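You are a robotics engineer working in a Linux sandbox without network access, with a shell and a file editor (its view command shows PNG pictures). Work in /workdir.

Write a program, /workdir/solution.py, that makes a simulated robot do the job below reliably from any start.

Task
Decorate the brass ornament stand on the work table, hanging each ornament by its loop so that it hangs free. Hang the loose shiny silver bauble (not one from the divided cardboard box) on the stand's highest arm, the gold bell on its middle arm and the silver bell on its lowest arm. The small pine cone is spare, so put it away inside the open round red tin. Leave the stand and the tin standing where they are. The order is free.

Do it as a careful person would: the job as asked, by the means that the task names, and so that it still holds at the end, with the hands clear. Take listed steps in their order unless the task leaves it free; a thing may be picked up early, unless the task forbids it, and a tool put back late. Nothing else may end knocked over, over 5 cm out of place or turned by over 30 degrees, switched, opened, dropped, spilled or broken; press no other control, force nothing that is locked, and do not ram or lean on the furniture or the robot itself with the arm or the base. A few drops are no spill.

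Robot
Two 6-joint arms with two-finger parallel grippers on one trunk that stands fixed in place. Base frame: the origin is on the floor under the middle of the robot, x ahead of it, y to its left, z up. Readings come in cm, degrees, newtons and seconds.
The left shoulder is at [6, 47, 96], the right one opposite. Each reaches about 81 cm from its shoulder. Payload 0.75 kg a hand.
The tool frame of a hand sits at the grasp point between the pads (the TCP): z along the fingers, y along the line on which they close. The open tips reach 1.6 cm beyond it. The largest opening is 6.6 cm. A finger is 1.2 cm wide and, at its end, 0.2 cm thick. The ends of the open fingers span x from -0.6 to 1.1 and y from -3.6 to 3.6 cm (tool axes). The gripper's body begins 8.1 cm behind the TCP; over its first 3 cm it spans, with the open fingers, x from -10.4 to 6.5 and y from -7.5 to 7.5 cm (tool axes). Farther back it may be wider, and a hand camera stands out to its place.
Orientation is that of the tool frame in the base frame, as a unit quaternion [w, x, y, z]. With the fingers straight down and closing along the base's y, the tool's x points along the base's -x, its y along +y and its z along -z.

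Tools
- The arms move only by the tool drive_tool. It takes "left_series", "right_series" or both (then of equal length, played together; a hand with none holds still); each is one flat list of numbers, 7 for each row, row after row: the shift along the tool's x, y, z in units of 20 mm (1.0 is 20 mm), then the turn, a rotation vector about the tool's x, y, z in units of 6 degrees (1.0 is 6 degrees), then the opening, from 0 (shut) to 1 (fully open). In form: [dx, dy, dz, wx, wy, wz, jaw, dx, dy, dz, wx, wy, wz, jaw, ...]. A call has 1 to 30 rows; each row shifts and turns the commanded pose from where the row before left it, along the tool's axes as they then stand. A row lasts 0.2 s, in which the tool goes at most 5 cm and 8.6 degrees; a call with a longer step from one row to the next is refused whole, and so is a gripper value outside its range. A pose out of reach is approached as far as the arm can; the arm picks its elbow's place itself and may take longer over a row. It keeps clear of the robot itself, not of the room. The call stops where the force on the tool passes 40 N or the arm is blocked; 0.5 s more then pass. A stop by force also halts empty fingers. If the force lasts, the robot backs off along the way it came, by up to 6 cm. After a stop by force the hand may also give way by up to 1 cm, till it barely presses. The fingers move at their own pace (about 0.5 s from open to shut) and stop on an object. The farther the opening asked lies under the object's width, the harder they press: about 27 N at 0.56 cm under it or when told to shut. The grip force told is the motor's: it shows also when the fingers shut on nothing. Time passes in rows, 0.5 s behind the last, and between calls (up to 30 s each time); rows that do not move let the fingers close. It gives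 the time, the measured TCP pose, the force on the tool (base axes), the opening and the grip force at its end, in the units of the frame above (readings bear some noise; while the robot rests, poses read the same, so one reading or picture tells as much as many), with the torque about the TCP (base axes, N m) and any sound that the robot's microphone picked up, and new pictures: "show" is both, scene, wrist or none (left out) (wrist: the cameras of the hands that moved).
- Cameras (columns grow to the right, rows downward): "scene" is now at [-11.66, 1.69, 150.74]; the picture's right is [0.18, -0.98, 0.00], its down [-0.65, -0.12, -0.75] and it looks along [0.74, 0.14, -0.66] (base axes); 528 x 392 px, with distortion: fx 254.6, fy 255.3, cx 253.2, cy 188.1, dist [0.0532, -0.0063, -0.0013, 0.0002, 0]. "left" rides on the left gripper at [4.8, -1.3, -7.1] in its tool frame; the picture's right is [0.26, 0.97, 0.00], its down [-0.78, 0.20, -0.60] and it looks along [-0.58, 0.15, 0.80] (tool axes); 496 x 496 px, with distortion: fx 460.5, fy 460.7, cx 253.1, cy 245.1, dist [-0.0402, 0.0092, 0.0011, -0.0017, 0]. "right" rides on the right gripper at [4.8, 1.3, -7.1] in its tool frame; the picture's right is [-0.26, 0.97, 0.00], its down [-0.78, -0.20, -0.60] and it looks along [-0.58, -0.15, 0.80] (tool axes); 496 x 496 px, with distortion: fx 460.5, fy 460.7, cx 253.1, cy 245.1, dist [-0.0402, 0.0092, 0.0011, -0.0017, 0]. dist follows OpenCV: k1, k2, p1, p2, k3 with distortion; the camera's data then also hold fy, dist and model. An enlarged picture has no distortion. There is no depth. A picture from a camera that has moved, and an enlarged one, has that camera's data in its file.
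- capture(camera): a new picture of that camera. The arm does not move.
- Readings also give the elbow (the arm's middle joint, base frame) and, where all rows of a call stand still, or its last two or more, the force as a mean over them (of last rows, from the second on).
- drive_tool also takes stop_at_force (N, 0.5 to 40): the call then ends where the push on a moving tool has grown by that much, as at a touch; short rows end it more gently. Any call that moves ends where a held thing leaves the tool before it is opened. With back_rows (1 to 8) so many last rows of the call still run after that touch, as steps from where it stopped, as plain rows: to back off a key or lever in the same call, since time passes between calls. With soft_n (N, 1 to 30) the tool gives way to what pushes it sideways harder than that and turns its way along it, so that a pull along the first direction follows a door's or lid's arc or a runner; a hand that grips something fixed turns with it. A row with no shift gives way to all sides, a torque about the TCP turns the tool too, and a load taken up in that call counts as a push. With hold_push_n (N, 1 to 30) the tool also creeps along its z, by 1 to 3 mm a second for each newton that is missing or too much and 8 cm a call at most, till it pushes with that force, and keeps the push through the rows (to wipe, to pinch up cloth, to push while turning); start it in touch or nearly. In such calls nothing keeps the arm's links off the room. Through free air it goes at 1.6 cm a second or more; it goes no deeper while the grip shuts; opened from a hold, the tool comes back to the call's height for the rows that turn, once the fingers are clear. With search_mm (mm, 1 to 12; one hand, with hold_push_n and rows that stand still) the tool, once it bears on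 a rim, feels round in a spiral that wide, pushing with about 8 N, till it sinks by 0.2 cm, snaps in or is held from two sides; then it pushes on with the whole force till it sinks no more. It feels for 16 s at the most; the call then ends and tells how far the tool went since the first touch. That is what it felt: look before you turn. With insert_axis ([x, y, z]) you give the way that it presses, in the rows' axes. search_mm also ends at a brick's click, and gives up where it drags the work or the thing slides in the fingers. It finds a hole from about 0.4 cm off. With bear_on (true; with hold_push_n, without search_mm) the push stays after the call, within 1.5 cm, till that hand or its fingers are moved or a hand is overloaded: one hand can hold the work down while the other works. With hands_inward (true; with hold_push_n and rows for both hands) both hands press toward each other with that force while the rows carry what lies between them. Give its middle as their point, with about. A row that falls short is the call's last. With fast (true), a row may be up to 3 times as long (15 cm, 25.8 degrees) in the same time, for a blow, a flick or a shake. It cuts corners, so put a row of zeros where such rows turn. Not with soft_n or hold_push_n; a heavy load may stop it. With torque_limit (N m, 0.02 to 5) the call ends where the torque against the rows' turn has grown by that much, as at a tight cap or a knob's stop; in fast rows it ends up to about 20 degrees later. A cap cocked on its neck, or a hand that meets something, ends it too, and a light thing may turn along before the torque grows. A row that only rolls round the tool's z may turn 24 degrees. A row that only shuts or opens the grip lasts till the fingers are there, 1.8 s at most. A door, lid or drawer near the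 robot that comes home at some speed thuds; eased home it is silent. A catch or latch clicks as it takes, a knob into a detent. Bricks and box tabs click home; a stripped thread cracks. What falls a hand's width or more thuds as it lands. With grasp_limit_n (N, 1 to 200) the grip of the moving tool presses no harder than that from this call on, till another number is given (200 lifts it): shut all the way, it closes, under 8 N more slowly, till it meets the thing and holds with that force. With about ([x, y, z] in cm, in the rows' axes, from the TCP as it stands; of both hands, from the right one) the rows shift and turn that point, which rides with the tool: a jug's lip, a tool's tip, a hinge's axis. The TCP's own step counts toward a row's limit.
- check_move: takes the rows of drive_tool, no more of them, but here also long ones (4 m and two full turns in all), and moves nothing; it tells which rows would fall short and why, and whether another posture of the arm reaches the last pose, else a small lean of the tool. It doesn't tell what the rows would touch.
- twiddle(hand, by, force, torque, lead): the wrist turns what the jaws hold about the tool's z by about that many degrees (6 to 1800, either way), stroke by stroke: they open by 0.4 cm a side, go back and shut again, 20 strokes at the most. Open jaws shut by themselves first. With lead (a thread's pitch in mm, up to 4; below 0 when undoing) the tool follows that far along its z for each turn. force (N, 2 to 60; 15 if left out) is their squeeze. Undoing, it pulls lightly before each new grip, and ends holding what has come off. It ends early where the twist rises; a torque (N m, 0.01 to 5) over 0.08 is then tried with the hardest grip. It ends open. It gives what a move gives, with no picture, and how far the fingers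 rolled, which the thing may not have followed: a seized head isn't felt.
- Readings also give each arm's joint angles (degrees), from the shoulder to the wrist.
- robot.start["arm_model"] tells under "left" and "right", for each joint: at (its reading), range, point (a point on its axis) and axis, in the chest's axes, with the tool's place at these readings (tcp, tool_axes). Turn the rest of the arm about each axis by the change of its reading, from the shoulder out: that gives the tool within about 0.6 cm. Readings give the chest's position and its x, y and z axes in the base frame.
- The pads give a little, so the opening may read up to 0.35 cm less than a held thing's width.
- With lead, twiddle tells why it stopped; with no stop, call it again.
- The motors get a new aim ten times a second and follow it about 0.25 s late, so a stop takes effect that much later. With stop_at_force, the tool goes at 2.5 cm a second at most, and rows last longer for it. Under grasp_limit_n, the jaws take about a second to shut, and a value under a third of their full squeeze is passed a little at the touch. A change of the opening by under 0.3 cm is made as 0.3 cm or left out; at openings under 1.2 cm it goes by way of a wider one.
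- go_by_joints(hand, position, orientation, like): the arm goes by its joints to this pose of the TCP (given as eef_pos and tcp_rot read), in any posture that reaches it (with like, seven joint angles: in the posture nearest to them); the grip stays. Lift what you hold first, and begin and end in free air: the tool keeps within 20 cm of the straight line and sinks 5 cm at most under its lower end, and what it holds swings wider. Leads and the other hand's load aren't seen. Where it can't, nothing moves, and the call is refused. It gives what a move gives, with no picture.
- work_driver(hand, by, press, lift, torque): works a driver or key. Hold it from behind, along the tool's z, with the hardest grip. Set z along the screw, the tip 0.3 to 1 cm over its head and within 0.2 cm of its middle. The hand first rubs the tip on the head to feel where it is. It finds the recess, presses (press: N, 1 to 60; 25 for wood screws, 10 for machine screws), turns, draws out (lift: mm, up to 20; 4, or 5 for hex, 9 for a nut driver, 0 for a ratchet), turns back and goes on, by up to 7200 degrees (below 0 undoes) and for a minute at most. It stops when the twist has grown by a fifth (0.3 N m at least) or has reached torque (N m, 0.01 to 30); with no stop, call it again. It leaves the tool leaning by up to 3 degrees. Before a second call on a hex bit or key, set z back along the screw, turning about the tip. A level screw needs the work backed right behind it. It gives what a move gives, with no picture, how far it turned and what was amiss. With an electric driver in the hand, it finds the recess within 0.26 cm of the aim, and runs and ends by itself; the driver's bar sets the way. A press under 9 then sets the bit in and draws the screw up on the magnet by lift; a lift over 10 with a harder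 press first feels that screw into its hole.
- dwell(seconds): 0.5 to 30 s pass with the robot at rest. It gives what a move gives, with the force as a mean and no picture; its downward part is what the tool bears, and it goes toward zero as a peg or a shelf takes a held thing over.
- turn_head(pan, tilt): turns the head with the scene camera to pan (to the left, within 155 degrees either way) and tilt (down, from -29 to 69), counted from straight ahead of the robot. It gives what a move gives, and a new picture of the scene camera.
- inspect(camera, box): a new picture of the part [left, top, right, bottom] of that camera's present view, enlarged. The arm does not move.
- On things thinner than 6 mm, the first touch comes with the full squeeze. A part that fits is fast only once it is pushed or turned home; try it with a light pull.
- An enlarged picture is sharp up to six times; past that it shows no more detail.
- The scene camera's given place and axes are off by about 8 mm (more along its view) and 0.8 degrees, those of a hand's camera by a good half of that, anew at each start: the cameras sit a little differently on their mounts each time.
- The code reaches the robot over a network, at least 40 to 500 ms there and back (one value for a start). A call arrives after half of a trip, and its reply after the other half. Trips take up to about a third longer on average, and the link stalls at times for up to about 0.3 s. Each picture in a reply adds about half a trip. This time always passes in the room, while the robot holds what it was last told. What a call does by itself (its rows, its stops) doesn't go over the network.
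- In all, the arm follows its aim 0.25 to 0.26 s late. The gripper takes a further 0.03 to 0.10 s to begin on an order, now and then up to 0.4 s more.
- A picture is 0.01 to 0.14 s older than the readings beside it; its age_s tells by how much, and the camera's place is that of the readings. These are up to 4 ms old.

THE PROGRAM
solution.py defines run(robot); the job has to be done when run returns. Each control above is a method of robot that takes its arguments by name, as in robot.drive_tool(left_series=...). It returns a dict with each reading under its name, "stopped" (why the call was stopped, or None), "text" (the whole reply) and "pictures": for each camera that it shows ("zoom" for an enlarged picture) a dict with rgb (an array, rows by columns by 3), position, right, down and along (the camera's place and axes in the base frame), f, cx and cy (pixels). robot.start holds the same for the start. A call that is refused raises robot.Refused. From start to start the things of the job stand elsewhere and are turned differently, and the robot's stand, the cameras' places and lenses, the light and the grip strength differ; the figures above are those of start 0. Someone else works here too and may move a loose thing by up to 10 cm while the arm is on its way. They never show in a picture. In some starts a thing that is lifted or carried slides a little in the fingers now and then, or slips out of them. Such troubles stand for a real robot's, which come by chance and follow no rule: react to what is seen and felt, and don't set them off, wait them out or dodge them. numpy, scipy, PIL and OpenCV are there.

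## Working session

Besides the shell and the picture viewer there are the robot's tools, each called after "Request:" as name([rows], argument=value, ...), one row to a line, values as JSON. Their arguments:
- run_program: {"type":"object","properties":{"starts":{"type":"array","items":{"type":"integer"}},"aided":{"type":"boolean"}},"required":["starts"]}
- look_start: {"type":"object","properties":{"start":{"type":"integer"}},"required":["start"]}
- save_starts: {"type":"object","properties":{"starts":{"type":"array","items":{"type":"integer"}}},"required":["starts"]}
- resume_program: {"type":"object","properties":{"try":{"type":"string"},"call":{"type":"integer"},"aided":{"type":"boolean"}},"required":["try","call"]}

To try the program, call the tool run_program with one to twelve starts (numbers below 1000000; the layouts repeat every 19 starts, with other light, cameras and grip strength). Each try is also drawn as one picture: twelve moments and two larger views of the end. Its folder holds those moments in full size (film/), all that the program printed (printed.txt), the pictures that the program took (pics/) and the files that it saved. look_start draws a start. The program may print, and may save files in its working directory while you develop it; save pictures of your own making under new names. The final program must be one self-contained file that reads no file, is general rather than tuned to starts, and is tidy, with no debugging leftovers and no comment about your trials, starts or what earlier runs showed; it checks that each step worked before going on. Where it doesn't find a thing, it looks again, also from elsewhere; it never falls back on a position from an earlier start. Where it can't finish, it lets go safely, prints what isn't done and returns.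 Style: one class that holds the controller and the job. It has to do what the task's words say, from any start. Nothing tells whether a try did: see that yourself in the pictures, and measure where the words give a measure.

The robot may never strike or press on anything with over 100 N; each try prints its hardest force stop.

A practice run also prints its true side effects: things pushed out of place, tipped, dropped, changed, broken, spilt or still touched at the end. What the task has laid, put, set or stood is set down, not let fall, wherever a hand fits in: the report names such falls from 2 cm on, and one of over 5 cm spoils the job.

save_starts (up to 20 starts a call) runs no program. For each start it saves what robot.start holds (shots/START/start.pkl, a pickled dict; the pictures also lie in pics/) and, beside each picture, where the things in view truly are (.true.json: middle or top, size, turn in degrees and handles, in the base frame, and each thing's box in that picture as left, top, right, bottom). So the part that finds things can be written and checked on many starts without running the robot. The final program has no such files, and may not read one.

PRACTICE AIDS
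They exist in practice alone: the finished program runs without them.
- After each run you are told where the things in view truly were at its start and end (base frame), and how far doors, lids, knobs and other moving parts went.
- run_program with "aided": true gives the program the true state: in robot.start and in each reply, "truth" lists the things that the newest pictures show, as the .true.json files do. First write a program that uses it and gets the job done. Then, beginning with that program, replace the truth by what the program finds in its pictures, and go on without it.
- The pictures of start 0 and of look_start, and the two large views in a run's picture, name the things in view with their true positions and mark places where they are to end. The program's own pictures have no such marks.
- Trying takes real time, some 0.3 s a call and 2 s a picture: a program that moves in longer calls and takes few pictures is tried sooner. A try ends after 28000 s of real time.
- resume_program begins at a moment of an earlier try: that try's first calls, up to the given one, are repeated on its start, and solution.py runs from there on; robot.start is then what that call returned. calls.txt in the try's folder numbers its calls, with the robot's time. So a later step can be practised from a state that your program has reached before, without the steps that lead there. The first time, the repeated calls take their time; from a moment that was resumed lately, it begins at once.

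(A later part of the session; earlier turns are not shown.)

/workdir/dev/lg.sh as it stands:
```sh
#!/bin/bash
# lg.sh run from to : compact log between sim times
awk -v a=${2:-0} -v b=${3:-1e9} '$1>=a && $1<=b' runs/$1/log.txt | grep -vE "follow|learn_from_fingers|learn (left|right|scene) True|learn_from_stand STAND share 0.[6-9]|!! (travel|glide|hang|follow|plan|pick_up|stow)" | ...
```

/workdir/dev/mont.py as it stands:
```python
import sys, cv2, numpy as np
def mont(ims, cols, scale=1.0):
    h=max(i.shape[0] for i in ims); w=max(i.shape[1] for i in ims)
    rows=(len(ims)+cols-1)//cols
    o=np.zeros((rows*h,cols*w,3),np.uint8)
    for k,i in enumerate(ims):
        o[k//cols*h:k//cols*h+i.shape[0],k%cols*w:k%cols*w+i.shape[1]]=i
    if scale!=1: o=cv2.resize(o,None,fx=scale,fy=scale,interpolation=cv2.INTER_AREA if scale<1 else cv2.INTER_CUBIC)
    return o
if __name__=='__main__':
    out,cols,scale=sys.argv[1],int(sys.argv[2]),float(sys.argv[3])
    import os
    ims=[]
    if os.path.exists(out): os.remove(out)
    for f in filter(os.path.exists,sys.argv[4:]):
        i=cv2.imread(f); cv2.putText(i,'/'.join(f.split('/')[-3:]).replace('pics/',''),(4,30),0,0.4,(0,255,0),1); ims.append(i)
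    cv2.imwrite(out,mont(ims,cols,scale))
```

```bash
cd /workdir; cat dev/s5.py; ls runs; (OMP_NUM_THREADS=1 timeout 500 python3 dev/s5.py 0 1 2 3 > /tmp/m1.txt 2>&1 &) ; OMP_NUM_THREADS=1 timeout 500 python3 dev/s5.py 4 5 6 7; cat /tmp/m1.txt
```

```text
exec(open('dev/lib.py').read())
def cells(height):
    x,y=grid(range(24,90,CELL),range(-48,49,CELL)); p=np.column_stack([x,y,height+0*x])
    return p[np.min([norm(p-shoulder(h),axis=1) for h in OTHER],0)<86]
for s in map(int,sys.argv[1:]):
    r=pickle.load(open(f'runs/008_start{s}/mosaic.pkl','rb')); v=r['view']; v.rgb=cv2.imdecode(v.rgb,1); T=true_poses(r['truth']); t=time.time()
    r=search(v,STAND,cells(76),STAND.rests[0][::15],lambda p:True)
    o=['%d %.0fs %.2f %s'%(s,time.time()-t,r.share,(difference(r.pose,T['stand'],0*Z)*[1,1,1,57,57,57])[[0,1,2,5]].round(1))]; z=r.pose[2,3]; C=r.pose@inv(T['stand'])
    for n,S,a,lo,hi in THINGS:
        t=time.time(); r=search(v,S,cells(z),S.rests[0],lambda p:(lambda c:((c>lo)&(c<hi)).all())(tint(v,S,p)))
        o.append(n[:3]+n[-3:]+(' NONE' if r is None else ' %.0fs %.2f e%.1f y%.0f z%.1f'%(time.time()-t,r.share,norm(place_of(C@T[n])-place_of(r.pose)),np.degrees(np.arccos(min(1,abs(r.pose[:3,1]@(C@T[n])[:3,1])))),r.pose[2,2])))
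    print(' | '.join(o),flush=True)
002_start8
003_start8
004_start5
004_start7
004_start8
005_start1
005_start10
005_start13
005_start8
006_start10
006_start13
006_start5
006_start8
007_start0
007_start8
008_start0
008_start1
008_start10
008_start11
008_start2
008_start3
008_start4
008_start5
008_start6
008_start7
008_start8
008_start9
009_start0
009_start1
009_start4
009_start8
4 7s 0.86 [ 1.1 -0.1 -0.4 -0.5] | tintin 2s 0.76 e0.3 y49 z1.0 | golell 6s 0.74 e0.3 y1 z1.0 | silble 8s 0.77 e0.4 y0 z-0.4 | silell 7s 0.65 e0.1 y3 z1.0 | pinone 4s 0.78 e0.2 y1 z1.0
5 6s 0.86 [0.4 1.6 0.1 0.6] | tintin 1s 0.77 e0.2 y12 z1.0 | golell 6s 0.78 e0.3 y1 z1.0 | silble 8s 0.72 e0.2 y1 z-0.4 | silell 7s 0.76 e0.1 y1 z1.0 | pinone 4s 0.76 e0.1 y1 z1.0
6 6s 0.87 [0.1 0.9 0.  0.4] | tintin 2s 0.75 e0.4 y6 z1.0 | golell 7s 0.83 e0.6 y1 z1.0 | silble 8s 0.76 e0.3 y0 z-0.4 | silell 6s 0.73 e0.0 y1 z1.0 | pinone 4s 0.73 e0.1 y8 z1.0
7 7s 0.84 [ 0.6 -0.4 -0.1 -0.7] | tintin 2s 0.79 e0.3 y34 z1.0 | golell 6s 0.70 e0.1 y0 z1.0 | silble 7s 0.72 e0.3 y4 z-0.4 | silell 6s 0.67 e0.1 y0 z1.0 | pinone 3s 0.79 e0.1 y0 z1.0
0 7s 0.72 [-2.7  0.1  0.   0. ] | tintin 2s 0.69 e0.5 y43 z1.0 | golell 6s 0.56 e0.4 y2 z1.0 | silble 9s 0.66 e0.5 y2 z-0.4 | silell 6s 0.70 e0.8 y0 z1.0 | pinone 4s 0.80 e0.9 y1 z1.0
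1 6s 0.82 [ 1.1  0.  -0.4 -0.4] | tintin 1s 0.80 e0.1 y63 z1.0 | golell 6s 0.75 e0.1 y0 z1.0 | silble 8s 0.74 e1.1 y1 z-0.4 | silell 7s 0.61 e0.1 y0 z1.0 | pinone 4s 0.79 e0.1 y0 z1.0
2 6s 0.83 [ 0.8  0.5 -0.1  0. ] | tintin 2s 0.78 e0.2 y40 z1.0 | golell 5s 0.65 e0.2 y1 z1.0 | silble 7s 0.74 e0.2 y7 z-0.3 | silell 6s 0.77 e0.1 y1 z1.0 | pinone 4s 0.77 e0.3 y1 z1.0
3 6s 0.84 [ 0.5  0.3 -0.6 -0.1] | tintin 2s 0.78 e0.2 y85 z1.0 | golell 6s 0.76 e0.2 y1 z1.0 | silble 7s 0.73 e0.3 y0 z-0.4 | silell 5s 0.65 e0.2 y0 z1.0 | pinone 3s 0.74 e0.3 y0 z1.0
```

Request:
run_program(starts=[21,22,24,25,26,28,29,31], aided=true)

```text
start 21: the program ran to its end; ended at 645 s after 244 calls; force stops 0; side effects: silver bauble is still touched; picture: runs/010_start21/film.png
truly, at the start (base frame, cm): shiny silver bauble middle [76.4, 28.3, 78.1], turned 135.0 degrees; top arm of the stand top [55.9, 10.6, 109.2], turned -135.0 degrees; gold bell ornament middle [65.1, 19.8, 80.6], turned 135.0 degrees; middle arm of the stand top [63.2, 12.2, 102.2], turned 160.0 degrees; silver bell ornament middle [48.1, -2.0, 80.6], turned -50.0 degrees; low arm of the stand top [54.2, 3.3, 96.2], turned -70.0 degrees; pine cone ornament middle [43.8, -9.9, 81.0], turned 135.0 degrees; round tin middle [56.7, -21.8, 78.7], turned 140.0 degrees
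truly, at the end (base frame, cm): shiny silver bauble middle [50.0, 14.8, 102.1], turned 134.0 degrees; top arm of the stand top [55.6, 10.5, 109.2], turned -133.0 degrees; gold bell ornament middle [62.7, 12.0, 98.0], turned 132.0 degrees; middle arm of the stand top [62.9, 12.3, 102.2], turned 162.0 degrees; silver bell ornament middle [54.1, 3.0, 92.0], turned -51.0 degrees; low arm of the stand top [54.2, 3.1, 96.2], turned -68.0 degrees; pine cone ornament middle [56.5, -21.7, 81.4], turned 127.0 degrees; round tin middle [56.7, -21.8, 78.7], turned 140.0 degrees; brass ornament stand middle [59.4, 6.9, 95.2], turned -43.0 degrees
truly, parts that move: right back drawer slides from 0 (shut) to 320 (open) mm: 0 at the start, 0 to 0 on the way, 0 at the end
silver bauble: the silver bauble has moved
silver bell: the left arm stopped: stopped in row 6 (left hand): the held thing left the tool; the commanded pose is now the measured one
silver bauble: the silver bauble is not where it was
silver bauble: the silver bauble has moved
silver bauble: the silver bauble has moved
silver bauble: the loop cannot be seen
left hand: its place is out of reach with this grip
left hand: its place is out of reach with this grip
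left hand: its place is out of reach with this grip
stopped: the hands cannot be cleared
Not done: the silver bauble is not seen on the highest arm.

start 22: the program ran to its end; ended at 710 s after 204 calls; force stops 0; side effects: none; picture: runs/010_start22/film.png
truly, at the start (base frame, cm): shiny silver bauble middle [69.3, 21.3, 78.1], turned 135.0 degrees; top arm of the stand top [48.8, 3.5, 109.2], turned -135.0 degrees; gold bell ornament middle [58.0, 12.7, 80.6], turned 135.0 degrees; middle arm of the stand top [56.1, 5.2, 102.2], turned 160.0 degrees; silver bell ornament middle [39.2, -8.4, 80.6], turned -116.0 degrees; low arm of the stand top [47.2, -3.8, 96.2], turned -70.0 degrees; pine cone ornament middle [35.9, -17.0, 81.0], turned -51.0 degrees; round tin middle [53.3, -24.6, 78.7], turned -95.0 degrees
truly, at the end (base frame, cm): shiny silver bauble middle [48.5, 3.9, 104.3], turned 86.0 degrees; top arm of the stand top [48.8, 3.5, 109.2], turned -135.0 degrees; middle arm of the stand top [56.1, 5.2, 102.2], turned 160.0 degrees; silver bell ornament middle [47.4, -3.7, 92.0], turned -69.0 degrees; low arm of the stand top [47.2, -3.8, 96.2], turned -70.0 degrees; pine cone ornament middle [52.6, -24.6, 81.4], turned -100.0 degrees; round tin middle [53.3, -24.6, 78.7], turned -95.0 degrees
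truly, parts that move: right back drawer slides from 0 (shut) to 320 (open) mm: 0 at the start, 0 to 0 on the way, 0 at the end
silver bell: the silver bell is not where it was
gold bell: no grasp leads to its place
gold bell: no grasp leads to its place
Not done: the gold bell is not seen on the middle arm.

start 24: the program ran to its end; ended at 438 s after 157 calls; force stops 0; side effects: none; picture: runs/010_start24/film.png
truly, at the start (base frame, cm): shiny silver bauble middle [69.3, 21.3, 78.1], turned 135.0 degrees; top arm of the stand top [48.8, 3.5, 109.2], turned -135.0 degrees; gold bell ornament middle [58.0, 12.7, 80.6], turned 135.0 degrees; middle arm of the stand top [56.1, 5.2, 102.2], turned 160.0 degrees; silver bell ornament middle [38.5, -7.2, 80.6], turned 68.0 degrees; low arm of the stand top [47.2, -3.8, 96.2], turned -70.0 degrees; pine cone ornament middle [34.9, -14.4, 81.0], turned -133.0 degrees; round tin middle [47.7, -24.0, 78.7], turned 11.0 degrees; brass ornament stand middle [52.5, -0.2, 95.2], turned -45.0 degrees
truly, at the end (base frame, cm): shiny silver bauble middle [48.7, 3.6, 104.3], turned 66.0 degrees; top arm of the stand top [48.8, 3.6, 109.2], turned -135.0 degrees; gold bell ornament middle [56.1, 5.0, 98.0], turned 142.0 degrees; middle arm of the stand top [56.1, 5.2, 102.2], turned 160.0 degrees; silver bell ornament middle [46.6, -4.0, 92.0], turned 110.0 degrees; low arm of the stand top [47.1, -3.8, 96.2], turned -70.0 degrees; pine cone ornament middle [48.3, -24.2, 81.4], turned -171.0 degrees; round tin middle [47.7, -24.0, 78.7], turned 11.0 degrees
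truly, parts that move: right back drawer slides from 0 (shut) to 320 (open) mm: 0 at the start, 0 to 0 on the way, 0 at the end
silver bauble: the silver bauble has moved

start 25: the program ran to its end; ended at 391 s after 153 calls; force stops 0; side effects: none; picture: runs/010_start25/film.png
truly, at the start (base frame, cm): shiny silver bauble middle [65.8, 17.7, 78.1], turned 135.0 degrees; top arm of the stand top [45.3, 0.0, 109.2], turned -135.0 degrees; gold bell ornament middle [54.4, 9.2, 80.6], turned 135.0 degrees; middle arm of the stand top [52.6, 1.6, 102.2], turned 160.0 degrees; silver bell ornament middle [35.4, -9.9, 80.6], turned 135.0 degrees; low arm of the stand top [43.6, -7.3, 96.2], turned -70.0 degrees; pine cone ornament middle [30.5, -19.0, 81.0], turned -37.0 degrees; round tin middle [43.1, -26.0, 78.7], turned -7.0 degrees; brass ornament stand middle [49.0, -3.7, 95.2], turned -45.0 degrees
truly, at the end (base frame, cm): shiny silver bauble middle [45.6, 0.5, 104.2], turned 42.0 degrees; top arm of the stand top [45.5, 0.6, 109.2], turned -138.0 degrees; gold bell ornament middle [53.1, 2.4, 98.0], turned 139.0 degrees; middle arm of the stand top [52.9, 1.9, 102.2], turned 157.0 degrees; silver bell ornament middle [43.4, -6.7, 92.0], turned 139.0 degrees; low arm of the stand top [43.5, -6.7, 96.2], turned -73.0 degrees; pine cone ornament middle [42.5, -25.7, 81.4], turned -26.0 degrees; round tin middle [43.1, -26.0, 78.7], turned -7.0 degrees
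truly, parts that move: right back drawer slides from 0 (shut) to 320 (open) mm: 0 at the start, 0 to 0 on the way, 0 at the end

start 26: the program ran to its end; ended at 428 s after 160 calls; force stops 0; side effects: none; picture: runs/010_start26/film.png
truly, at the start (base frame, cm): shiny silver bauble middle [76.4, 28.3, 78.1], turned 135.0 degrees; top arm of the stand top [55.9, 10.6, 109.2], turned -135.0 degrees; gold bell ornament middle [65.1, 19.8, 80.6], turned 135.0 degrees; middle arm of the stand top [63.2, 12.2, 102.2], turned 160.0 degrees; silver bell ornament middle [45.8, -1.1, 80.6], turned -170.0 degrees; low arm of the stand top [54.2, 3.3, 96.2], turned -70.0 degrees; pine cone ornament middle [42.0, -9.1, 81.0], turned -30.0 degrees; round tin middle [65.1, -22.3, 78.7], turned 35.0 degrees
truly, at the end (base frame, cm): shiny silver bauble middle [55.7, 10.6, 104.3], turned -101.0 degrees; top arm of the stand top [55.7, 10.6, 109.2], turned -134.0 degrees; gold bell ornament middle [63.0, 11.9, 98.0], turned 137.0 degrees; middle arm of the stand top [63.1, 12.3, 102.2], turned 161.0 degrees; silver bell ornament middle [53.0, 2.7, 92.0], turned -92.0 degrees; low arm of the stand top [54.2, 3.2, 96.2], turned -69.0 degrees; pine cone ornament middle [64.7, -21.9, 81.4], turned -40.0 degrees; round tin middle [65.1, -22.3, 78.7], turned 35.0 degrees
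truly, parts that move: right back drawer slides from 0 (shut) to 320 (open) mm: 0 at the start, 0 to 0 on the way, 0 at the end

start 28: the program ran to its end; ended at 398 s after 148 calls; force stops 0; side effects: none; picture: runs/010_start28/film.png
truly, at the start (base frame, cm): shiny silver bauble middle [69.3, 21.3, 78.1], turned 135.0 degrees; top arm of the stand top [48.8, 3.5, 109.2], turned -135.0 degrees; gold bell ornament middle [58.0, 12.7, 80.6], turned 135.0 degrees; middle arm of the stand top [56.1, 5.2, 102.2], turned 160.0 degrees; silver bell ornament middle [39.0, -8.6, 80.6], turned 29.0 degrees; low arm of the stand top [47.2, -3.8, 96.2], turned -70.0 degrees; pine cone ornament middle [35.4, -15.0, 81.0], turned -48.0 degrees; round tin middle [55.6, -20.6, 78.7], turned 53.0 degrees; brass ornament stand middle [52.5, -0.2, 95.2], turned -45.0 degrees
truly, at the end (base frame, cm): shiny silver bauble middle [48.9, 3.5, 104.2], turned 51.0 degrees; top arm of the stand top [48.8, 3.5, 109.2], turned -135.0 degrees; gold bell ornament middle [56.2, 5.5, 98.0], turned 142.0 degrees; middle arm of the stand top [56.1, 5.2, 102.2], turned 160.0 degrees; silver bell ornament middle [47.5, -3.7, 92.0], turned 112.0 degrees; low arm of the stand top [47.2, -3.8, 96.2], turned -70.0 degrees; pine cone ornament middle [55.6, -21.0, 81.4], turned -100.0 degrees; round tin middle [55.6, -20.6, 78.7], turned 53.0 degrees
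truly, parts that move: right back drawer slides from 0 (shut) to 320 (open) mm: 0 at the start, 0 to 0 on the way, 0 at the end

start 29: the program ran to its end; ended at 404 s after 153 calls; force stops 0; side effects: none; picture: runs/010_start29/film.png
truly, at the start (base frame, cm): shiny silver bauble middle [76.4, 28.3, 78.1], turned 135.0 degrees; top arm of the stand top [55.9, 10.6, 109.2], turned -135.0 degrees; gold bell ornament middle [66.4, 20.3, 80.6], turned 126.0 degrees; middle arm of the stand top [63.2, 12.2, 102.2], turned 160.0 degrees; silver bell ornament middle [47.3, -3.3, 80.6], turned -123.0 degrees; low arm of the stand top [54.2, 3.3, 96.2], turned -70.0 degrees; pine cone ornament middle [47.9, -14.4, 81.0], turned 142.0 degrees; round tin middle [59.4, -23.8, 78.7], turned 70.0 degrees
truly, at the end (base frame, cm): shiny silver bauble middle [55.7, 10.8, 104.2], turned 56.0 degrees; top arm of the stand top [55.9, 10.6, 109.2], turned -135.0 degrees; gold bell ornament middle [63.1, 12.0, 98.0], turned 126.0 degrees; middle arm of the stand top [63.2, 12.2, 102.2], turned 160.0 degrees; silver bell ornament middle [54.2, 3.2, 92.0], turned -62.0 degrees; low arm of the stand top [54.2, 3.3, 96.2], turned -70.0 degrees; pine cone ornament middle [59.5, -23.6, 81.4], turned 141.0 degrees; round tin middle [59.4, -23.8, 78.7], turned 70.0 degrees
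truly, parts that move: right back drawer slides from 0 (shut) to 320 (open) mm: 0 at the start, 0 to 0 on the way, 0 at the end

start 31: the program ran to its end; ended at 524 s after 181 calls; force stops 0; side effects: none; picture: runs/010_start31/film.png
truly, at the start (base frame, cm): shiny silver bauble middle [72.9, 24.8, 78.1], turned 135.0 degrees; top arm of the stand top [52.3, 7.1, 109.2], turned -135.0 degrees; gold bell ornament middle [61.5, 16.3, 80.6], turned 135.0 degrees; middle arm of the stand top [59.7, 8.7, 102.2], turned 160.0 degrees; silver bell ornament middle [41.9, -3.5, 80.6], turned 27.0 degrees; low arm of the stand top [50.7, -0.3, 96.2], turned -70.0 degrees; pine cone ornament middle [39.2, -12.0, 81.0], turned 54.0 degrees; round tin middle [59.8, -26.1, 78.7], turned 26.0 degrees
truly, at the end (base frame, cm): shiny silver bauble middle [52.0, 7.4, 104.2], turned 42.0 degrees; top arm of the stand top [52.3, 7.1, 109.2], turned -135.0 degrees; gold bell ornament middle [59.6, 8.7, 98.0], turned 153.0 degrees; middle arm of the stand top [59.6, 8.7, 102.2], turned 160.0 degrees; silver bell ornament middle [41.9, -9.7, 78.2], turned 42.0 degrees; low arm of the stand top [50.7, -0.3, 96.2], turned -70.0 degrees; pine cone ornament middle [59.3, -25.9, 81.4], turned 18.0 degrees; round tin middle [59.8, -26.1, 78.7], turned 26.0 degrees
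truly, parts that move: right back drawer slides from 0 (shut) to 320 (open) mm: 0 at the start, 0 to 0 on the way, 0 at the end
silver bell: the left arm stopped: stopped in row 10 (left hand): the held thing left the tool; the commanded pose is now the measured one
silver bell: no grasp leads to its place
silver bell: no grasp leads to its place
silver bell: no grasp leads to its place
silver bell: no grasp leads to its place
silver bell: no grasp leads to its place
silver bell: no grasp leads to its place
Not done: the silver bell is not seen on the lowest arm.
```

```bash
cd /workdir; tail -qn1 runs/010_*/log.txt; W=190 dev/lg.sh 010_start21 60 420
```

```text
 644.8 c244 end real 945 cpu 140
 693.5 c204 end real 1047 cpu 220
 437.9 c157 end real 691 cpu 92
 391.2 c153 end real 635 cpu 84
 428.1 c160 end real 688 cpu 79
 397.5 c148 end real 637 cpu 78
 403.7 c153 end real 643 cpu 79
 523.5 c181 end real 766 cpu 111
84.8 c26 23 confirm TIN 0.81 w0.00 s1.00 n 1 at [56.4 -21.98 76.01] axis [0.01 -0.01 1]
84.8 c26 24 confirm BELL 0.68 w0.87 s1.00 n 1 at [65.16 19.66 75.89] axis [-0 0 1]
84.8 c26 25 confirm BAUBLE 0.63 w0.65 s1.00 n 1 at [75.59 26.72 78.6] axis [0.92 0.33 -0.23]
84.8 c26 26 confirm BELL 0.66 w0.78 s1.00 n 1 at [47.83 -2.13 75.99] axis [-0.01 -0 1]
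84.8 c26 27 confirm CONE 0.76 w0.68 s1.00 n 1 at [43.57 -10.04 76.04] axis [-0 -0.01 1]
84.8 c26 surveyed [('tin', 'err 0.1'), ('gold bell', 'err 0.3'), ('silver bauble', 'err 0.9'), ('silver bell', 'err 0.1'), ('pine cone', 'err 0.1')]
84.8 c26 handle gold bell
84.8 c26 plan gold bell left True cost 6.0 | pick head -69 pitch 38 | goal head -69 pitch 31 tilt 10 yaw 20 q [13 60 59 64 46 -100] [21 45 57 59 48 -73] cpu 0.2
97.6 c28 watch right [2.78 -24.5 24]
104.2 c30 28 go_and_see BELL 0.73 w0.84 s1.00 n 1 at [64.98 19.21 75.87] axis [-0 0.01 1]
104.2 c30 plan gold bell left True cost 6.0 | pick head -68 pitch 38 | goal head -69 pitch 31 tilt 10 yaw 20 q [14 59 61 66 44 -100] [21 45 57 59 48 -73] cpu 0.2
104.2 c30 pick_up left gold bell
109.4 c32 29 pick_up BELL 0.75 w0.84 s0.74 n 1 d [-0.1 0.4 0.2 0.1 -0 -1.7]
111.7 c34 30 pick_up BELL 0.68 w0.78 s0.79 n 1 d [-0 0 -0 0.2 0.1 -0]
118.4 c36 jaw left 0 -> 3.59 11.5
121.0 c37 hang left gold bell
126.1 c41 33 measure_grip BELL 0.57 w0.46 s0.63 n 2 d [-0.2 0.1 -0.7 1.6 0.1 -1.3]
126.1 c41 grip True change [0.64 -0.02 0.27 0.63 1.59 1.08] loop in arm [13.52 0.16 -0.08]
132.6 c44 35 measure_grip BELL 0.65 w0.51 s0.67 n 1 d [0 1 -0.1 0.8 0.7 5.5]
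132.6 c44 grip True change [0.47 0.46 -0.67 -4.7 0.16 -3.01] loop in arm [8.65 0.23 -0.03]
135.7 c45 let_go left gold bell
137.7 c46 jaw left 6.6 -> 6.55 0.1
155.3 c54 37 confirm TIN 0.80 w0.00 s1.00 n 1 at [56.47 -21.98 76.13] axis [0.01 -0.01 1]
155.3 c54 38 find_hanging BELL 0.67 w0.57 s0.94 n 1 d [1.1 2.7 0 0.8 -5.8 9]
155.3 c54 39 confirm BAUBLE 0.63 w0.66 s1.00 n 1 at [75.86 26.74 78.53] axis [0.91 0.35 -0.23]
155.3 c54 40 confirm BELL 0.65 w0.77 s1.00 n 1 at [48 -2.1 76.01] axis [-0.01 -0 1]
155.3 c54 41 confirm CONE 0.76 w0.67 s1.00 n 1 at [43.68 -9.99 76.08] axis [-0 -0.01 1]
155.3 c54 surveyed [('tin', 'err 0.4'), ('gold bell', 'done'), ('silver bauble', 'err 0.9'), ('silver bell', 'err 0.3'), ('pine cone', 'err 0.4')]
155.3 c54 handle silver bauble
155.3 c54 plan silver bauble left True cost 11.7 | pick head -20 pitch 41 | goal head -73 pitch -36 tilt 10 yaw 10 q [15 64 49 12 18 -14] [24 49 85 143 92 156] cpu 0.2
167.1 c56 watch right [-35.24 0.47 41.94]
172.7 c58 42 go_and_see BAUBLE 0.75 w0.85 s1.00 n 1 at [74.73 26.67 79.21] axis [0.67 0.63 -0.4]
172.7 c58 plan silver bauble left True cost 11.1 | pick head -6 pitch 41 | goal head -84 pitch -37 tilt 10 yaw 10 q [19 61 53 -30 19 47] [22 54 77 136 96 158] cpu 0.3
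172.7 c58 pick_up left silver bauble
178.4 c60 43 pick_up BAUBLE 0.69 w0.70 s0.80 n 1 d [0.3 -0 -0.2 0.9 -0.7 0.9]
184.2 c64 44 pick_up BAUBLE 0.54 w0.53 s0.84 n 1 d [0.5 -1.2 0.2 -50.9 -16.1 -50.7]
184.2 c64 !! handle the silver bauble has moved
198.7 c71 46 confirm TIN 0.82 w0.00 s1.00 n 1 at [56.32 -21.97 76.19] axis [0.01 -0.01 1]
198.7 c71 47 confirm BAUBLE 0.64 w0.69 s1.00 n 1 at [75.65 26.58 78.77] axis [0.91 0.34 -0.23]
198.7 c71 48 confirm BELL 0.65 w0.78 s1.00 n 1 at [47.98 -2.09 76.03] axis [-0.02 0 1]
198.7 c71 49 confirm CONE 0.75 w0.67 s1.00 n 1 at [43.59 -9.94 76.13] axis [0 -0.01 1]
198.7 c71 surveyed [('tin', 'err 0.3'), ('silver bauble', 'err 0.5'), ('silver bell', 'err 0.3'), ('pine cone', 'err 0.3')]
198.7 c71 handle silver bell
198.7 c71 plan silver bell left True cost 6.5 | pick head -27 pitch 45 | goal head -26 pitch 46 tilt 0 yaw 20 q [55 52 72 -54 25 68] [47 40 69 -28 31 36] cpu 0.3
210.3 c73 watch right [-2.06 -33.74 23.56]
217.1 c75 50 go_and_see BELL 0.74 w0.90 s1.00 n 1 at [47.92 -2.11 76.07] axis [-0.01 0.01 1]
217.1 c75 plan silver bell left True cost 6.6 | pick head -26 pitch 45 | goal head -26 pitch 46 tilt 0 yaw 20 q [55 52 72 -54 25 69] [47 40 69 -28 31 36] cpu 0.3
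217.1 c75 pick_up left silver bell
223.4 c77 51 pick_up BELL 0.73 w0.80 s0.77 n 1 d [-0.2 0.1 0 0.3 0.3 0.5]
227.4 c80 52 pick_up BELL 0.73 w0.83 s0.79 n 1 d [-0 -0 0 -0.1 0.2 -0.2]
234.1 c82 jaw left 0 -> 3.71 12.4
237.0 c83 STOPPED drive_tool stopped in row 6 (left hand): the held thing left the tool; the commanded pose is now the measured one | clock: 237.0 left_eef_pos: [48.27, -2.44, 84.18] left_tc
237.0 c83 !! handle the left arm stopped: stopped in row 6 (left hand): the held thing left the tool; the commanded pose is now the measured one
237.0 c83 let_go left silver bell
239.2 c84 jaw left 6.6 -> 6.59 0.0
256.7 c93 54 confirm TIN 0.82 w0.00 s1.00 n 1 at [56.21 -21.94 76.23] axis [0.01 -0.01 1]
256.7 c93 55 confirm BAUBLE 0.63 w0.66 s1.00 n 1 at [75.77 26.58 78.71] axis [0.91 0.34 -0.23]
256.7 c93 56 confirm CONE 0.76 w0.64 s1.00 n 1 at [43.53 -9.9 76.17] axis [0 -0.01 1]
256.7 c93 57 search BELL 0.65 w0.79 s1.00 n 1 scene spots 101 at [47.63 -2.02 76.17] axis [-0.01 -0.01 1] tint [-0.35 0.03 -0.01]
256.7 c93 surveyed [('tin', 'err 0.2'), ('silver bauble', 'err 0.6'), ('silver bell', 'err 0.2'), ('pine cone', 'err 0.3')]
256.7 c93 handle pine cone
256.7 c93 plan pine cone right True cost 4.2 | pick head 112 pitch 69 | goal head 96 pitch 70 tilt 0 q [38 42 78 23 55 -89] [21 49 63 21 63 -85] cpu 2.5
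275.2 c96 58 go_and_see CONE 0.80 w0.73 s1.00 n 1 at [43.6 -10.19 76.25] axis [0 -0.01 1]
275.2 c96 plan pine cone right True cost 4.2 | pick head 108 pitch 69 | goal head 96 pitch 70 tilt 0 q [38 41 80 23 53 -85] [21 49 63 21 63 -85] cpu 2.5
275.2 c96 pick_up right pine cone
280.2 c98 59 pick_up CONE 0.80 w0.72 s0.92 n 1 d [-0.1 0.1 0 -0.2 0.3 0.5]
282.5 c100 60 pick_up CONE 0.86 w0.81 s0.93 n 1 d [0 -0 -0.1 -0.1 0 -0.3]
288.8 c102 jaw right 0 -> 4.37 12.1
291.4 c103 stow right pine cone
295.5 c106 61 stow TIN 0.76 w0.00 s0.96 n 1 d [-0.1 0.1 0.1 -0 -0.3 -2.7]
295.5 c106 62 stow TIN 0.74 w0.00 s0.65 n 2 d [0.1 -0 -0.1 0 -0.1 -0.9]
297.4 c109 63 stow TIN 0.74 w0.00 s0.94 n 1 d [-0.1 0 0.1 -0 0.1 0.5]
297.4 c109 64 stow TIN 0.74 w0.00 s0.65 n 2 d [0.1 -0 -0.1 -0.1 -0.1 -0.4]
297.4 c109 set_down right pine cone
301.2 c110 let_go right pine cone
303.0 c111 jaw right 5.51 -> 5.54 0.0
314.8 c114 jaw right 6.6 -> 6.59 0.0
314.8 c118 66 confirm TIN 0.82 w0.00 s1.00 n 1 at [56.17 -21.93 76.25] axis [0 -0.01 1]
314.8 c118 67 confirm BAUBLE 0.64 w0.71 s1.00 n 1 at [75.84 26.59 78.67] axis [0.91 0.34 -0.23]
314.8 c118 68 confirm BELL 0.65 w0.76 s1.00 n 1 at [47.61 -2 76.2] axis [-0.02 -0 1]
314.8 c118 surveyed [('tin', 'err 0.2'), ('silver bauble', 'err 0.7'), ('silver bell', 'err 0.2'), ('pine cone', 'done')]
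314.8 c118 handle silver bauble
314.8 c118 plan silver bauble left True cost 11.9 | pick head -4 pitch 40 | goal head -70 pitch -42 tilt 14 yaw 10 q [19 65 47 -31 23 32] [25 52 83 148 96 149] cpu 0.2
325.2 c120 watch right [-35.25 0.46 41.94]
331.1 c122 69 go_and_see BAUBLE 0.66 w0.64 s1.00 n 1 at [75.31 26.76 78.77] axis [0.84 0.53 -0.1]
331.1 c122 plan silver bauble left True cost 11.7 | pick head 2 pitch 42 | goal head -11 pitch -40 tilt 10 yaw 20 q [21 66 44 -35 30 49] [46 50 87 -154 92 126] cpu 0.2
331.1 c122 pick_up left silver bauble
335.6 c124 70 pick_up BAUBLE 0.39 w0.29 s0.90 n 1 d [-0 0.4 0.2 -20.5 -27.2 33.6]
335.6 c124 !! handle the silver bauble is not where it was
350.1 c131 72 confirm TIN 0.81 w0.00 s1.00 n 1 at [56.15 -21.92 76.24] axis [0.01 -0.01 1]
350.1 c131 73 confirm BAUBLE 0.60 w0.56 s1.00 n 1 at [75.89 26.59 78.64] axis [0.86 0.46 -0.24]
350.1 c131 74 confirm BELL 0.64 w0.76 s1.00 n 1 at [47.59 -1.99 76.23] axis [-0.02 -0 1]
350.1 c131 surveyed [('tin', 'err 0.2'), ('silver bauble', 'err 0.8'), ('silver bell', 'err 0.2')]
350.1 c131 handle silver bell
350.1 c131 plan silver bell right True cost 4.2 | pick head 100 pitch 38 | goal head 62 pitch 38 tilt 0 yaw 0 q [35 56 67 63 51 -108] [43 47 61 36 25 -46] cpu 0.4
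362.3 c133 watch left [1.95 23.33 34]
369.7 c136 75 go_and_see BELL 0.71 w0.76 s1.00 n 1 at [47.73 -2.14 76.06] axis [-0.01 -0.01 1]
369.7 c136 plan silver bell right True cost 4.6 | pick head 88 pitch 38 | goal head 60 pitch 38 tilt 0 yaw 10 q [36 51 77 74 39 -109] [43 47 62 33 23 -42] cpu 0.2
369.7 c136 pick_up right silver bell
375.4 c138 76 pick_up BELL 0.70 w0.88 s0.80 n 1 d [-0.1 -0 -0.1 -0.1 0.2 0.9]
377.9 c140 77 pick_up BELL 0.71 w0.83 s0.82 n 1 d [0 0.1 -0 0.3 -0.5 0.8]
384.8 c142 jaw right 0 -> 3.39 12.3
387.4 c143 hang right silver bell
392.1 c146 80 measure_grip BELL 0.69 w0.77 s0.80 n 1 d [0.1 -0.3 0.4 -1.5 1.6 -0.4]
392.1 c146 grip True change [-0.23 -0.29 -0.33 -0.01 2.15 0.72] loop in arm [13.34 0.45 0.8]
401.1 c151 82 measure_grip BELL 0.60 w0.67 s0.62 n 2 d [-0 0.1 0 2.2 -0 -0.7]
401.1 c151 grip True change [-0.02 0.01 0.01 0.11 -2.03 1.04] loop in arm [13.51 -0.24 0.6]
409.8 c155 84 measure_grip BELL 0.64 w0.69 s0.53 n 2 d [-0.1 0 -0.2 -0.2 -0.8 -0.4]
409.8 c155 grip True change [0.15 0.13 0.12 0.82 -0.1 -0.37] loop in arm [7.61 -0.2 0.06]
413.5 c156 let_go right silver bell
415.5 c157 jaw right 6.6 -> 6.55 0.1
```

View /workdir/runs/010_start21/film.png

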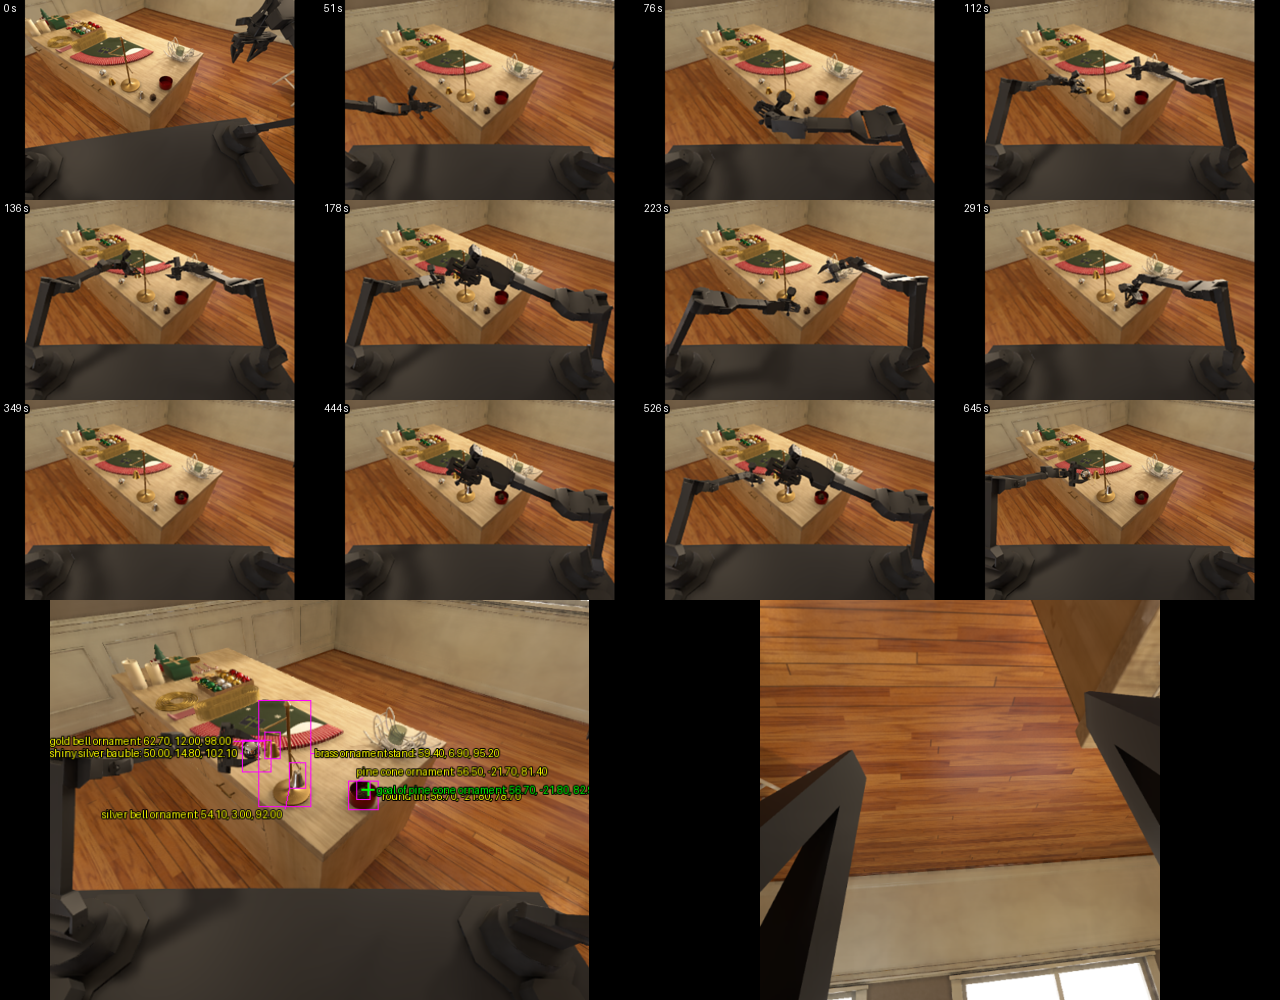

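```bash
cd /workdir; W=170 dev/lg.sh 010_start21 420 700 | grep -v "confirm TIN"; ls runs/010_start21 | grep -E "o0(25|42|43|44|69|70)_" ; python3 dev/mont.py v/a.png 4 1 runs/010_start21/o0{25,42,43,44,69,70}_*.jpg runs/010_start21/o0{9[0-9]}_*pick*.jpg 2>/dev/null || python3 dev/mont.py v/a.png 3 1 runs/010_start21/o0{25,42,43,44,69,70}_*.jpg
```

```text
434.9 c165 87 confirm BAUBLE 0.65 w0.42 s1.00 n 1 at [74.59 26.79 79.38] axis [0.75 0.55 -0.36]
434.9 c165 88 find_hanging BELL 0.65 w0.67 s0.93 n 1 d [-2.7 -1.2 0 -1.7 -3.1 67.2]
434.9 c165 surveyed [('tin', 'err 0.6'), ('silver bauble', 'err 0.8'), ('silver bell', 'done')]
434.9 c165 handle silver bauble
434.9 c165 plan silver bauble left True cost 10.3 | pick head 6 pitch 34 | goal head -73 pitch -47 tilt 14 yaw 20 q [22 66 49 -63 26 86] [26 56 77 150 99 141] cpu 0.3
445.0 c167 watch right [-35.27 0.43 41.94]
450.8 c169 89 go_and_see BAUBLE 0.68 w0.51 s1.00 n 1 at [75.17 27.09 79.41] axis [0.74 0.58 -0.35]
450.8 c169 plan silver bauble left True cost 10.6 | pick head -3 pitch 39 | goal head -72 pitch -41 tilt 10 yaw 10 q [19 66 47 -36 22 55] [26 52 82 148 95 155] cpu 0.3
450.8 c169 pick_up left silver bauble
455.8 c171 90 pick_up BAUBLE 0.45 w0.60 s1.00 n 1 d [1.1 -1 -0 -30.1 -5.2 -46.7]
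455.8 c171 !! handle the silver bauble has moved
470.6 c178 93 confirm BAUBLE 0.70 w0.62 s1.00 n 1 at [74.54 26.76 79.46] axis [0.92 0.3 -0.25]
470.6 c178 surveyed [('tin', 'err 0.6'), ('silver bauble', 'err 0.8')]
470.6 c178 handle silver bauble
470.6 c178 plan silver bauble left True cost 8.1 | pick head -1 pitch 39 | goal head -71 pitch -47 tilt 14 yaw 10 q [21 65 48 -41 23 42] [26 56 78 151 98 154] cpu 0.2
480.3 c180 watch right [-35.27 0.43 41.94]
486.1 c182 94 go_and_see BAUBLE 0.71 w0.69 s1.00 n 1 at [75.19 27.12 79.36] axis [0.98 -0.19 -0.09]
486.1 c182 plan silver bauble left True cost 8.8 | pick head -15 pitch 45 | goal head -72 pitch -41 tilt 10 yaw 10 q [16 67 41 -1 27 6] [26 52 82 147 95 -145] cpu 0.2
486.1 c182 pick_up left silver bauble
490.5 c184 95 pick_up BAUBLE 0.57 w0.34 s0.84 n 1 d [-0.5 0.5 0.4 25.5 1.6 41.9]
490.5 c184 !! handle the silver bauble has moved
504.9 c191 98 confirm BAUBLE 0.69 w0.65 s1.00 n 1 at [74.78 26.8 79.29] axis [0.93 0.3 -0.24]
504.9 c191 surveyed [('tin', 'err 0.6'), ('silver bauble', 'err 0.6')]
504.9 c191 handle silver bauble
504.9 c191 plan silver bauble left True cost 8.2 | pick head -2 pitch 38 | goal head -71 pitch -47 tilt 14 yaw 10 q [20 66 48 -42 22 44] [26 56 78 151 98 154] cpu 0.2
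514.4 c193 watch right [-35.28 0.43 41.94]
520.2 c195 99 go_and_see BAUBLE 0.71 w0.73 s1.00 n 1 at [75.16 27.08 79.38] axis [0.97 -0.21 -0.11]
520.2 c195 plan silver bauble left True cost 8.9 | pick head -24 pitch 45 | goal head -74 pitch -48 tilt 14 yaw 10 q [14 68 40 15 28 -19] [28 56 77 151 100 -145] cpu 0.2
520.2 c195 pick_up left silver bauble
525.5 c197 100 pick_up BAUBLE 0.64 w0.00 s0.79 n 1 d [-0.1 -0.4 0.2 0.3 1.5 -0]
528.2 c199 101 pick_up BAUBLE 0.66 w0.00 s0.86 n 1 d [-0.1 0.1 0.1 0.1 0.5 -0]
536.8 c202 jaw left 0 -> 5.69 12.6
539.4 c203 hang left silver bauble
550.7 c208 104 measure_grip BAUBLE 0.49 w0.27 s0.76 n 2 d [-0.3 1.3 -0.3 -32.3 14.7 36.5]
550.7 c208 105 measure_grip BAUBLE 0.58 w0.42 s0.52 n 2 d [0.1 0.3 -0.4 22.4 7 -17.8]
550.7 c208 grip True change [2 -0.05 0.45 8.67 24.59 -13.71] loop in arm [11.84 1.08 -0.8]
557.4 c212 107 measure_grip BAUBLE 0.57 w0.44 s0.65 n 2 d [-0.3 -0.1 0.2 -0.4 3.8 2]
557.4 c212 grip True change [-0.03 0.04 0.11 -4.21 0.23 -0.89] loop in arm [13.44 0.17 0.54]
563.5 c216 109 measure_grip BAUBLE 0.57 w0.42 s0.67 n 2 d [0.1 0.1 0 -7.3 3.1 -15.3]
563.5 c216 grip True change [-0.5 -0.1 -0.12 5.7 -7.78 -14.31] loop in arm [13.89 -0.1 0.54]
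568.6 c218 111 measure_grip BAUBLE 0.50 w0.32 s0.81 n 1 d [0.1 -0 0 1.4 -2.3 0.8]
568.6 c218 112 measure_grip BAUBLE 0.54 w0.41 s0.81 n 1 d [-0.4 -0.2 -0 8.1 -27.6 -11.4]
568.6 c218 grip True change [-0.12 -2.83 -0.34 28.72 -3.07 11.12] loop in arm [14.77 2.51 0.03]
572.1 c221 114 measure_grip BAUBLE 0.53 w0.44 s0.62 n 2 d [-0 0 -0.1 -2.1 -8.8 8.7]
572.1 c221 grip True change [-0.14 -0.2 -0.28 -0.07 -7.37 10.12] loop in arm [13.93 0.02 0.39]
577.3 c223 116 measure_grip BAUBLE 0.57 w0.43 s0.82 n 1 d [-0.2 -0.1 0.2 3.2 -8 2.7]
577.3 c223 grip True change [0.31 -0.75 -0.1 4.91 0.69 7.49] loop in arm [13.78 0.66 0.36]
584.4 c226 118 measure_grip BAUBLE 0.54 w0.32 s0.71 n 1 d [-0.4 0.1 -0 -8.5 -18.4 10.2]
584.4 c226 119 measure_grip BAUBLE 0.58 w0.42 s0.76 n 1 d [-0.7 -0.4 -0.8 64.3 -9.9 -33.8]
584.4 c226 grip True change [5.03 -1.1 -3 18.59 70.4 8.95] loop in arm [7.71 3.73 -4.22]
589.9 c228 121 measure_grip BAUBLE 0.55 w0.31 s0.85 n 1 d [0.4 -0.1 -0.1 -10.1 -31.3 14.5]
589.9 c228 122 measure_grip BAUBLE 0.56 w0.28 s0.83 n 1 d [0.1 0.1 -0.1 12.6 2.6 -6.8]
589.9 c228 grip False change [0 0 0 -0 0 -0] loop in arm [13.96 3.75 -4.19]
596.7 c229 watch right [-30.19 -14.94 31]
608.7 c233 124 measure_grip BAUBLE 0.45 w0.25 s0.86 n 2 d [0.5 -0.5 -0.7 20.6 -26.3 47.8]
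608.7 c233 125 measure_grip BAUBLE 0.53 w0.36 s0.84 n 2 d [0.1 0.7 -0.9 -60.1 -24.4 -2]
608.7 c233 grip False change [0 0 0 -0 0 -0] loop in arm [13.55 0.18 0.63]
620.1 c235 watch right [-0.13 -25.88 31]
623.4 c238 127 measure_grip BAUBLE 0.38 w0.30 s0.81 n 2 d [0.8 -0.7 -0.9 14 65.2 -18.2]
623.4 c238 128 measure_grip BAUBLE 0.43 w0.17 s0.87 n 2 d [-0.1 0.3 -0.8 -34.5 -27.7 -21.9]
623.4 c238 grip False change [0 0 0 -0 0 -0] loop in arm [13.46 -0.09 0.17]
629.7 c239 watch right [-5.69 -30.08 44]
632.9 c242 130 measure_grip BAUBLE 0.40 w0.35 s0.87 n 2 d [0.2 -0.9 -0.5 46 5.3 -24.1]
632.9 c242 131 measure_grip BAUBLE 0.50 w0.31 s0.77 n 2 d [0.5 -0.6 -0.7 32.2 -6.2 35.7]
632.9 c242 grip False change [0 0 0 -0 0 -0] loop in arm [13.53 0.06 0.35]
632.9 c242 !! handle the loop cannot be seen
632.9 c242 put_back left silver bauble
632.9 c242 !! put_back its place is out of reach with this grip
644.8 c244 put_back left silver bauble
644.8 c244 !! put_back its place is out of reach with this grip
644.8 c244 put_back left silver bauble
644.8 c244 !! put_back its place is out of reach with this grip
644.8 c244 end real 945 cpu 140
o025_0_confirm.jpg
o042_0_go_and_see.jpg
o043_0_pick_up.jpg
o044_0_pick_up.jpg
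o069_0_go_and_see.jpg
o070_0_pick_up.jpg
```

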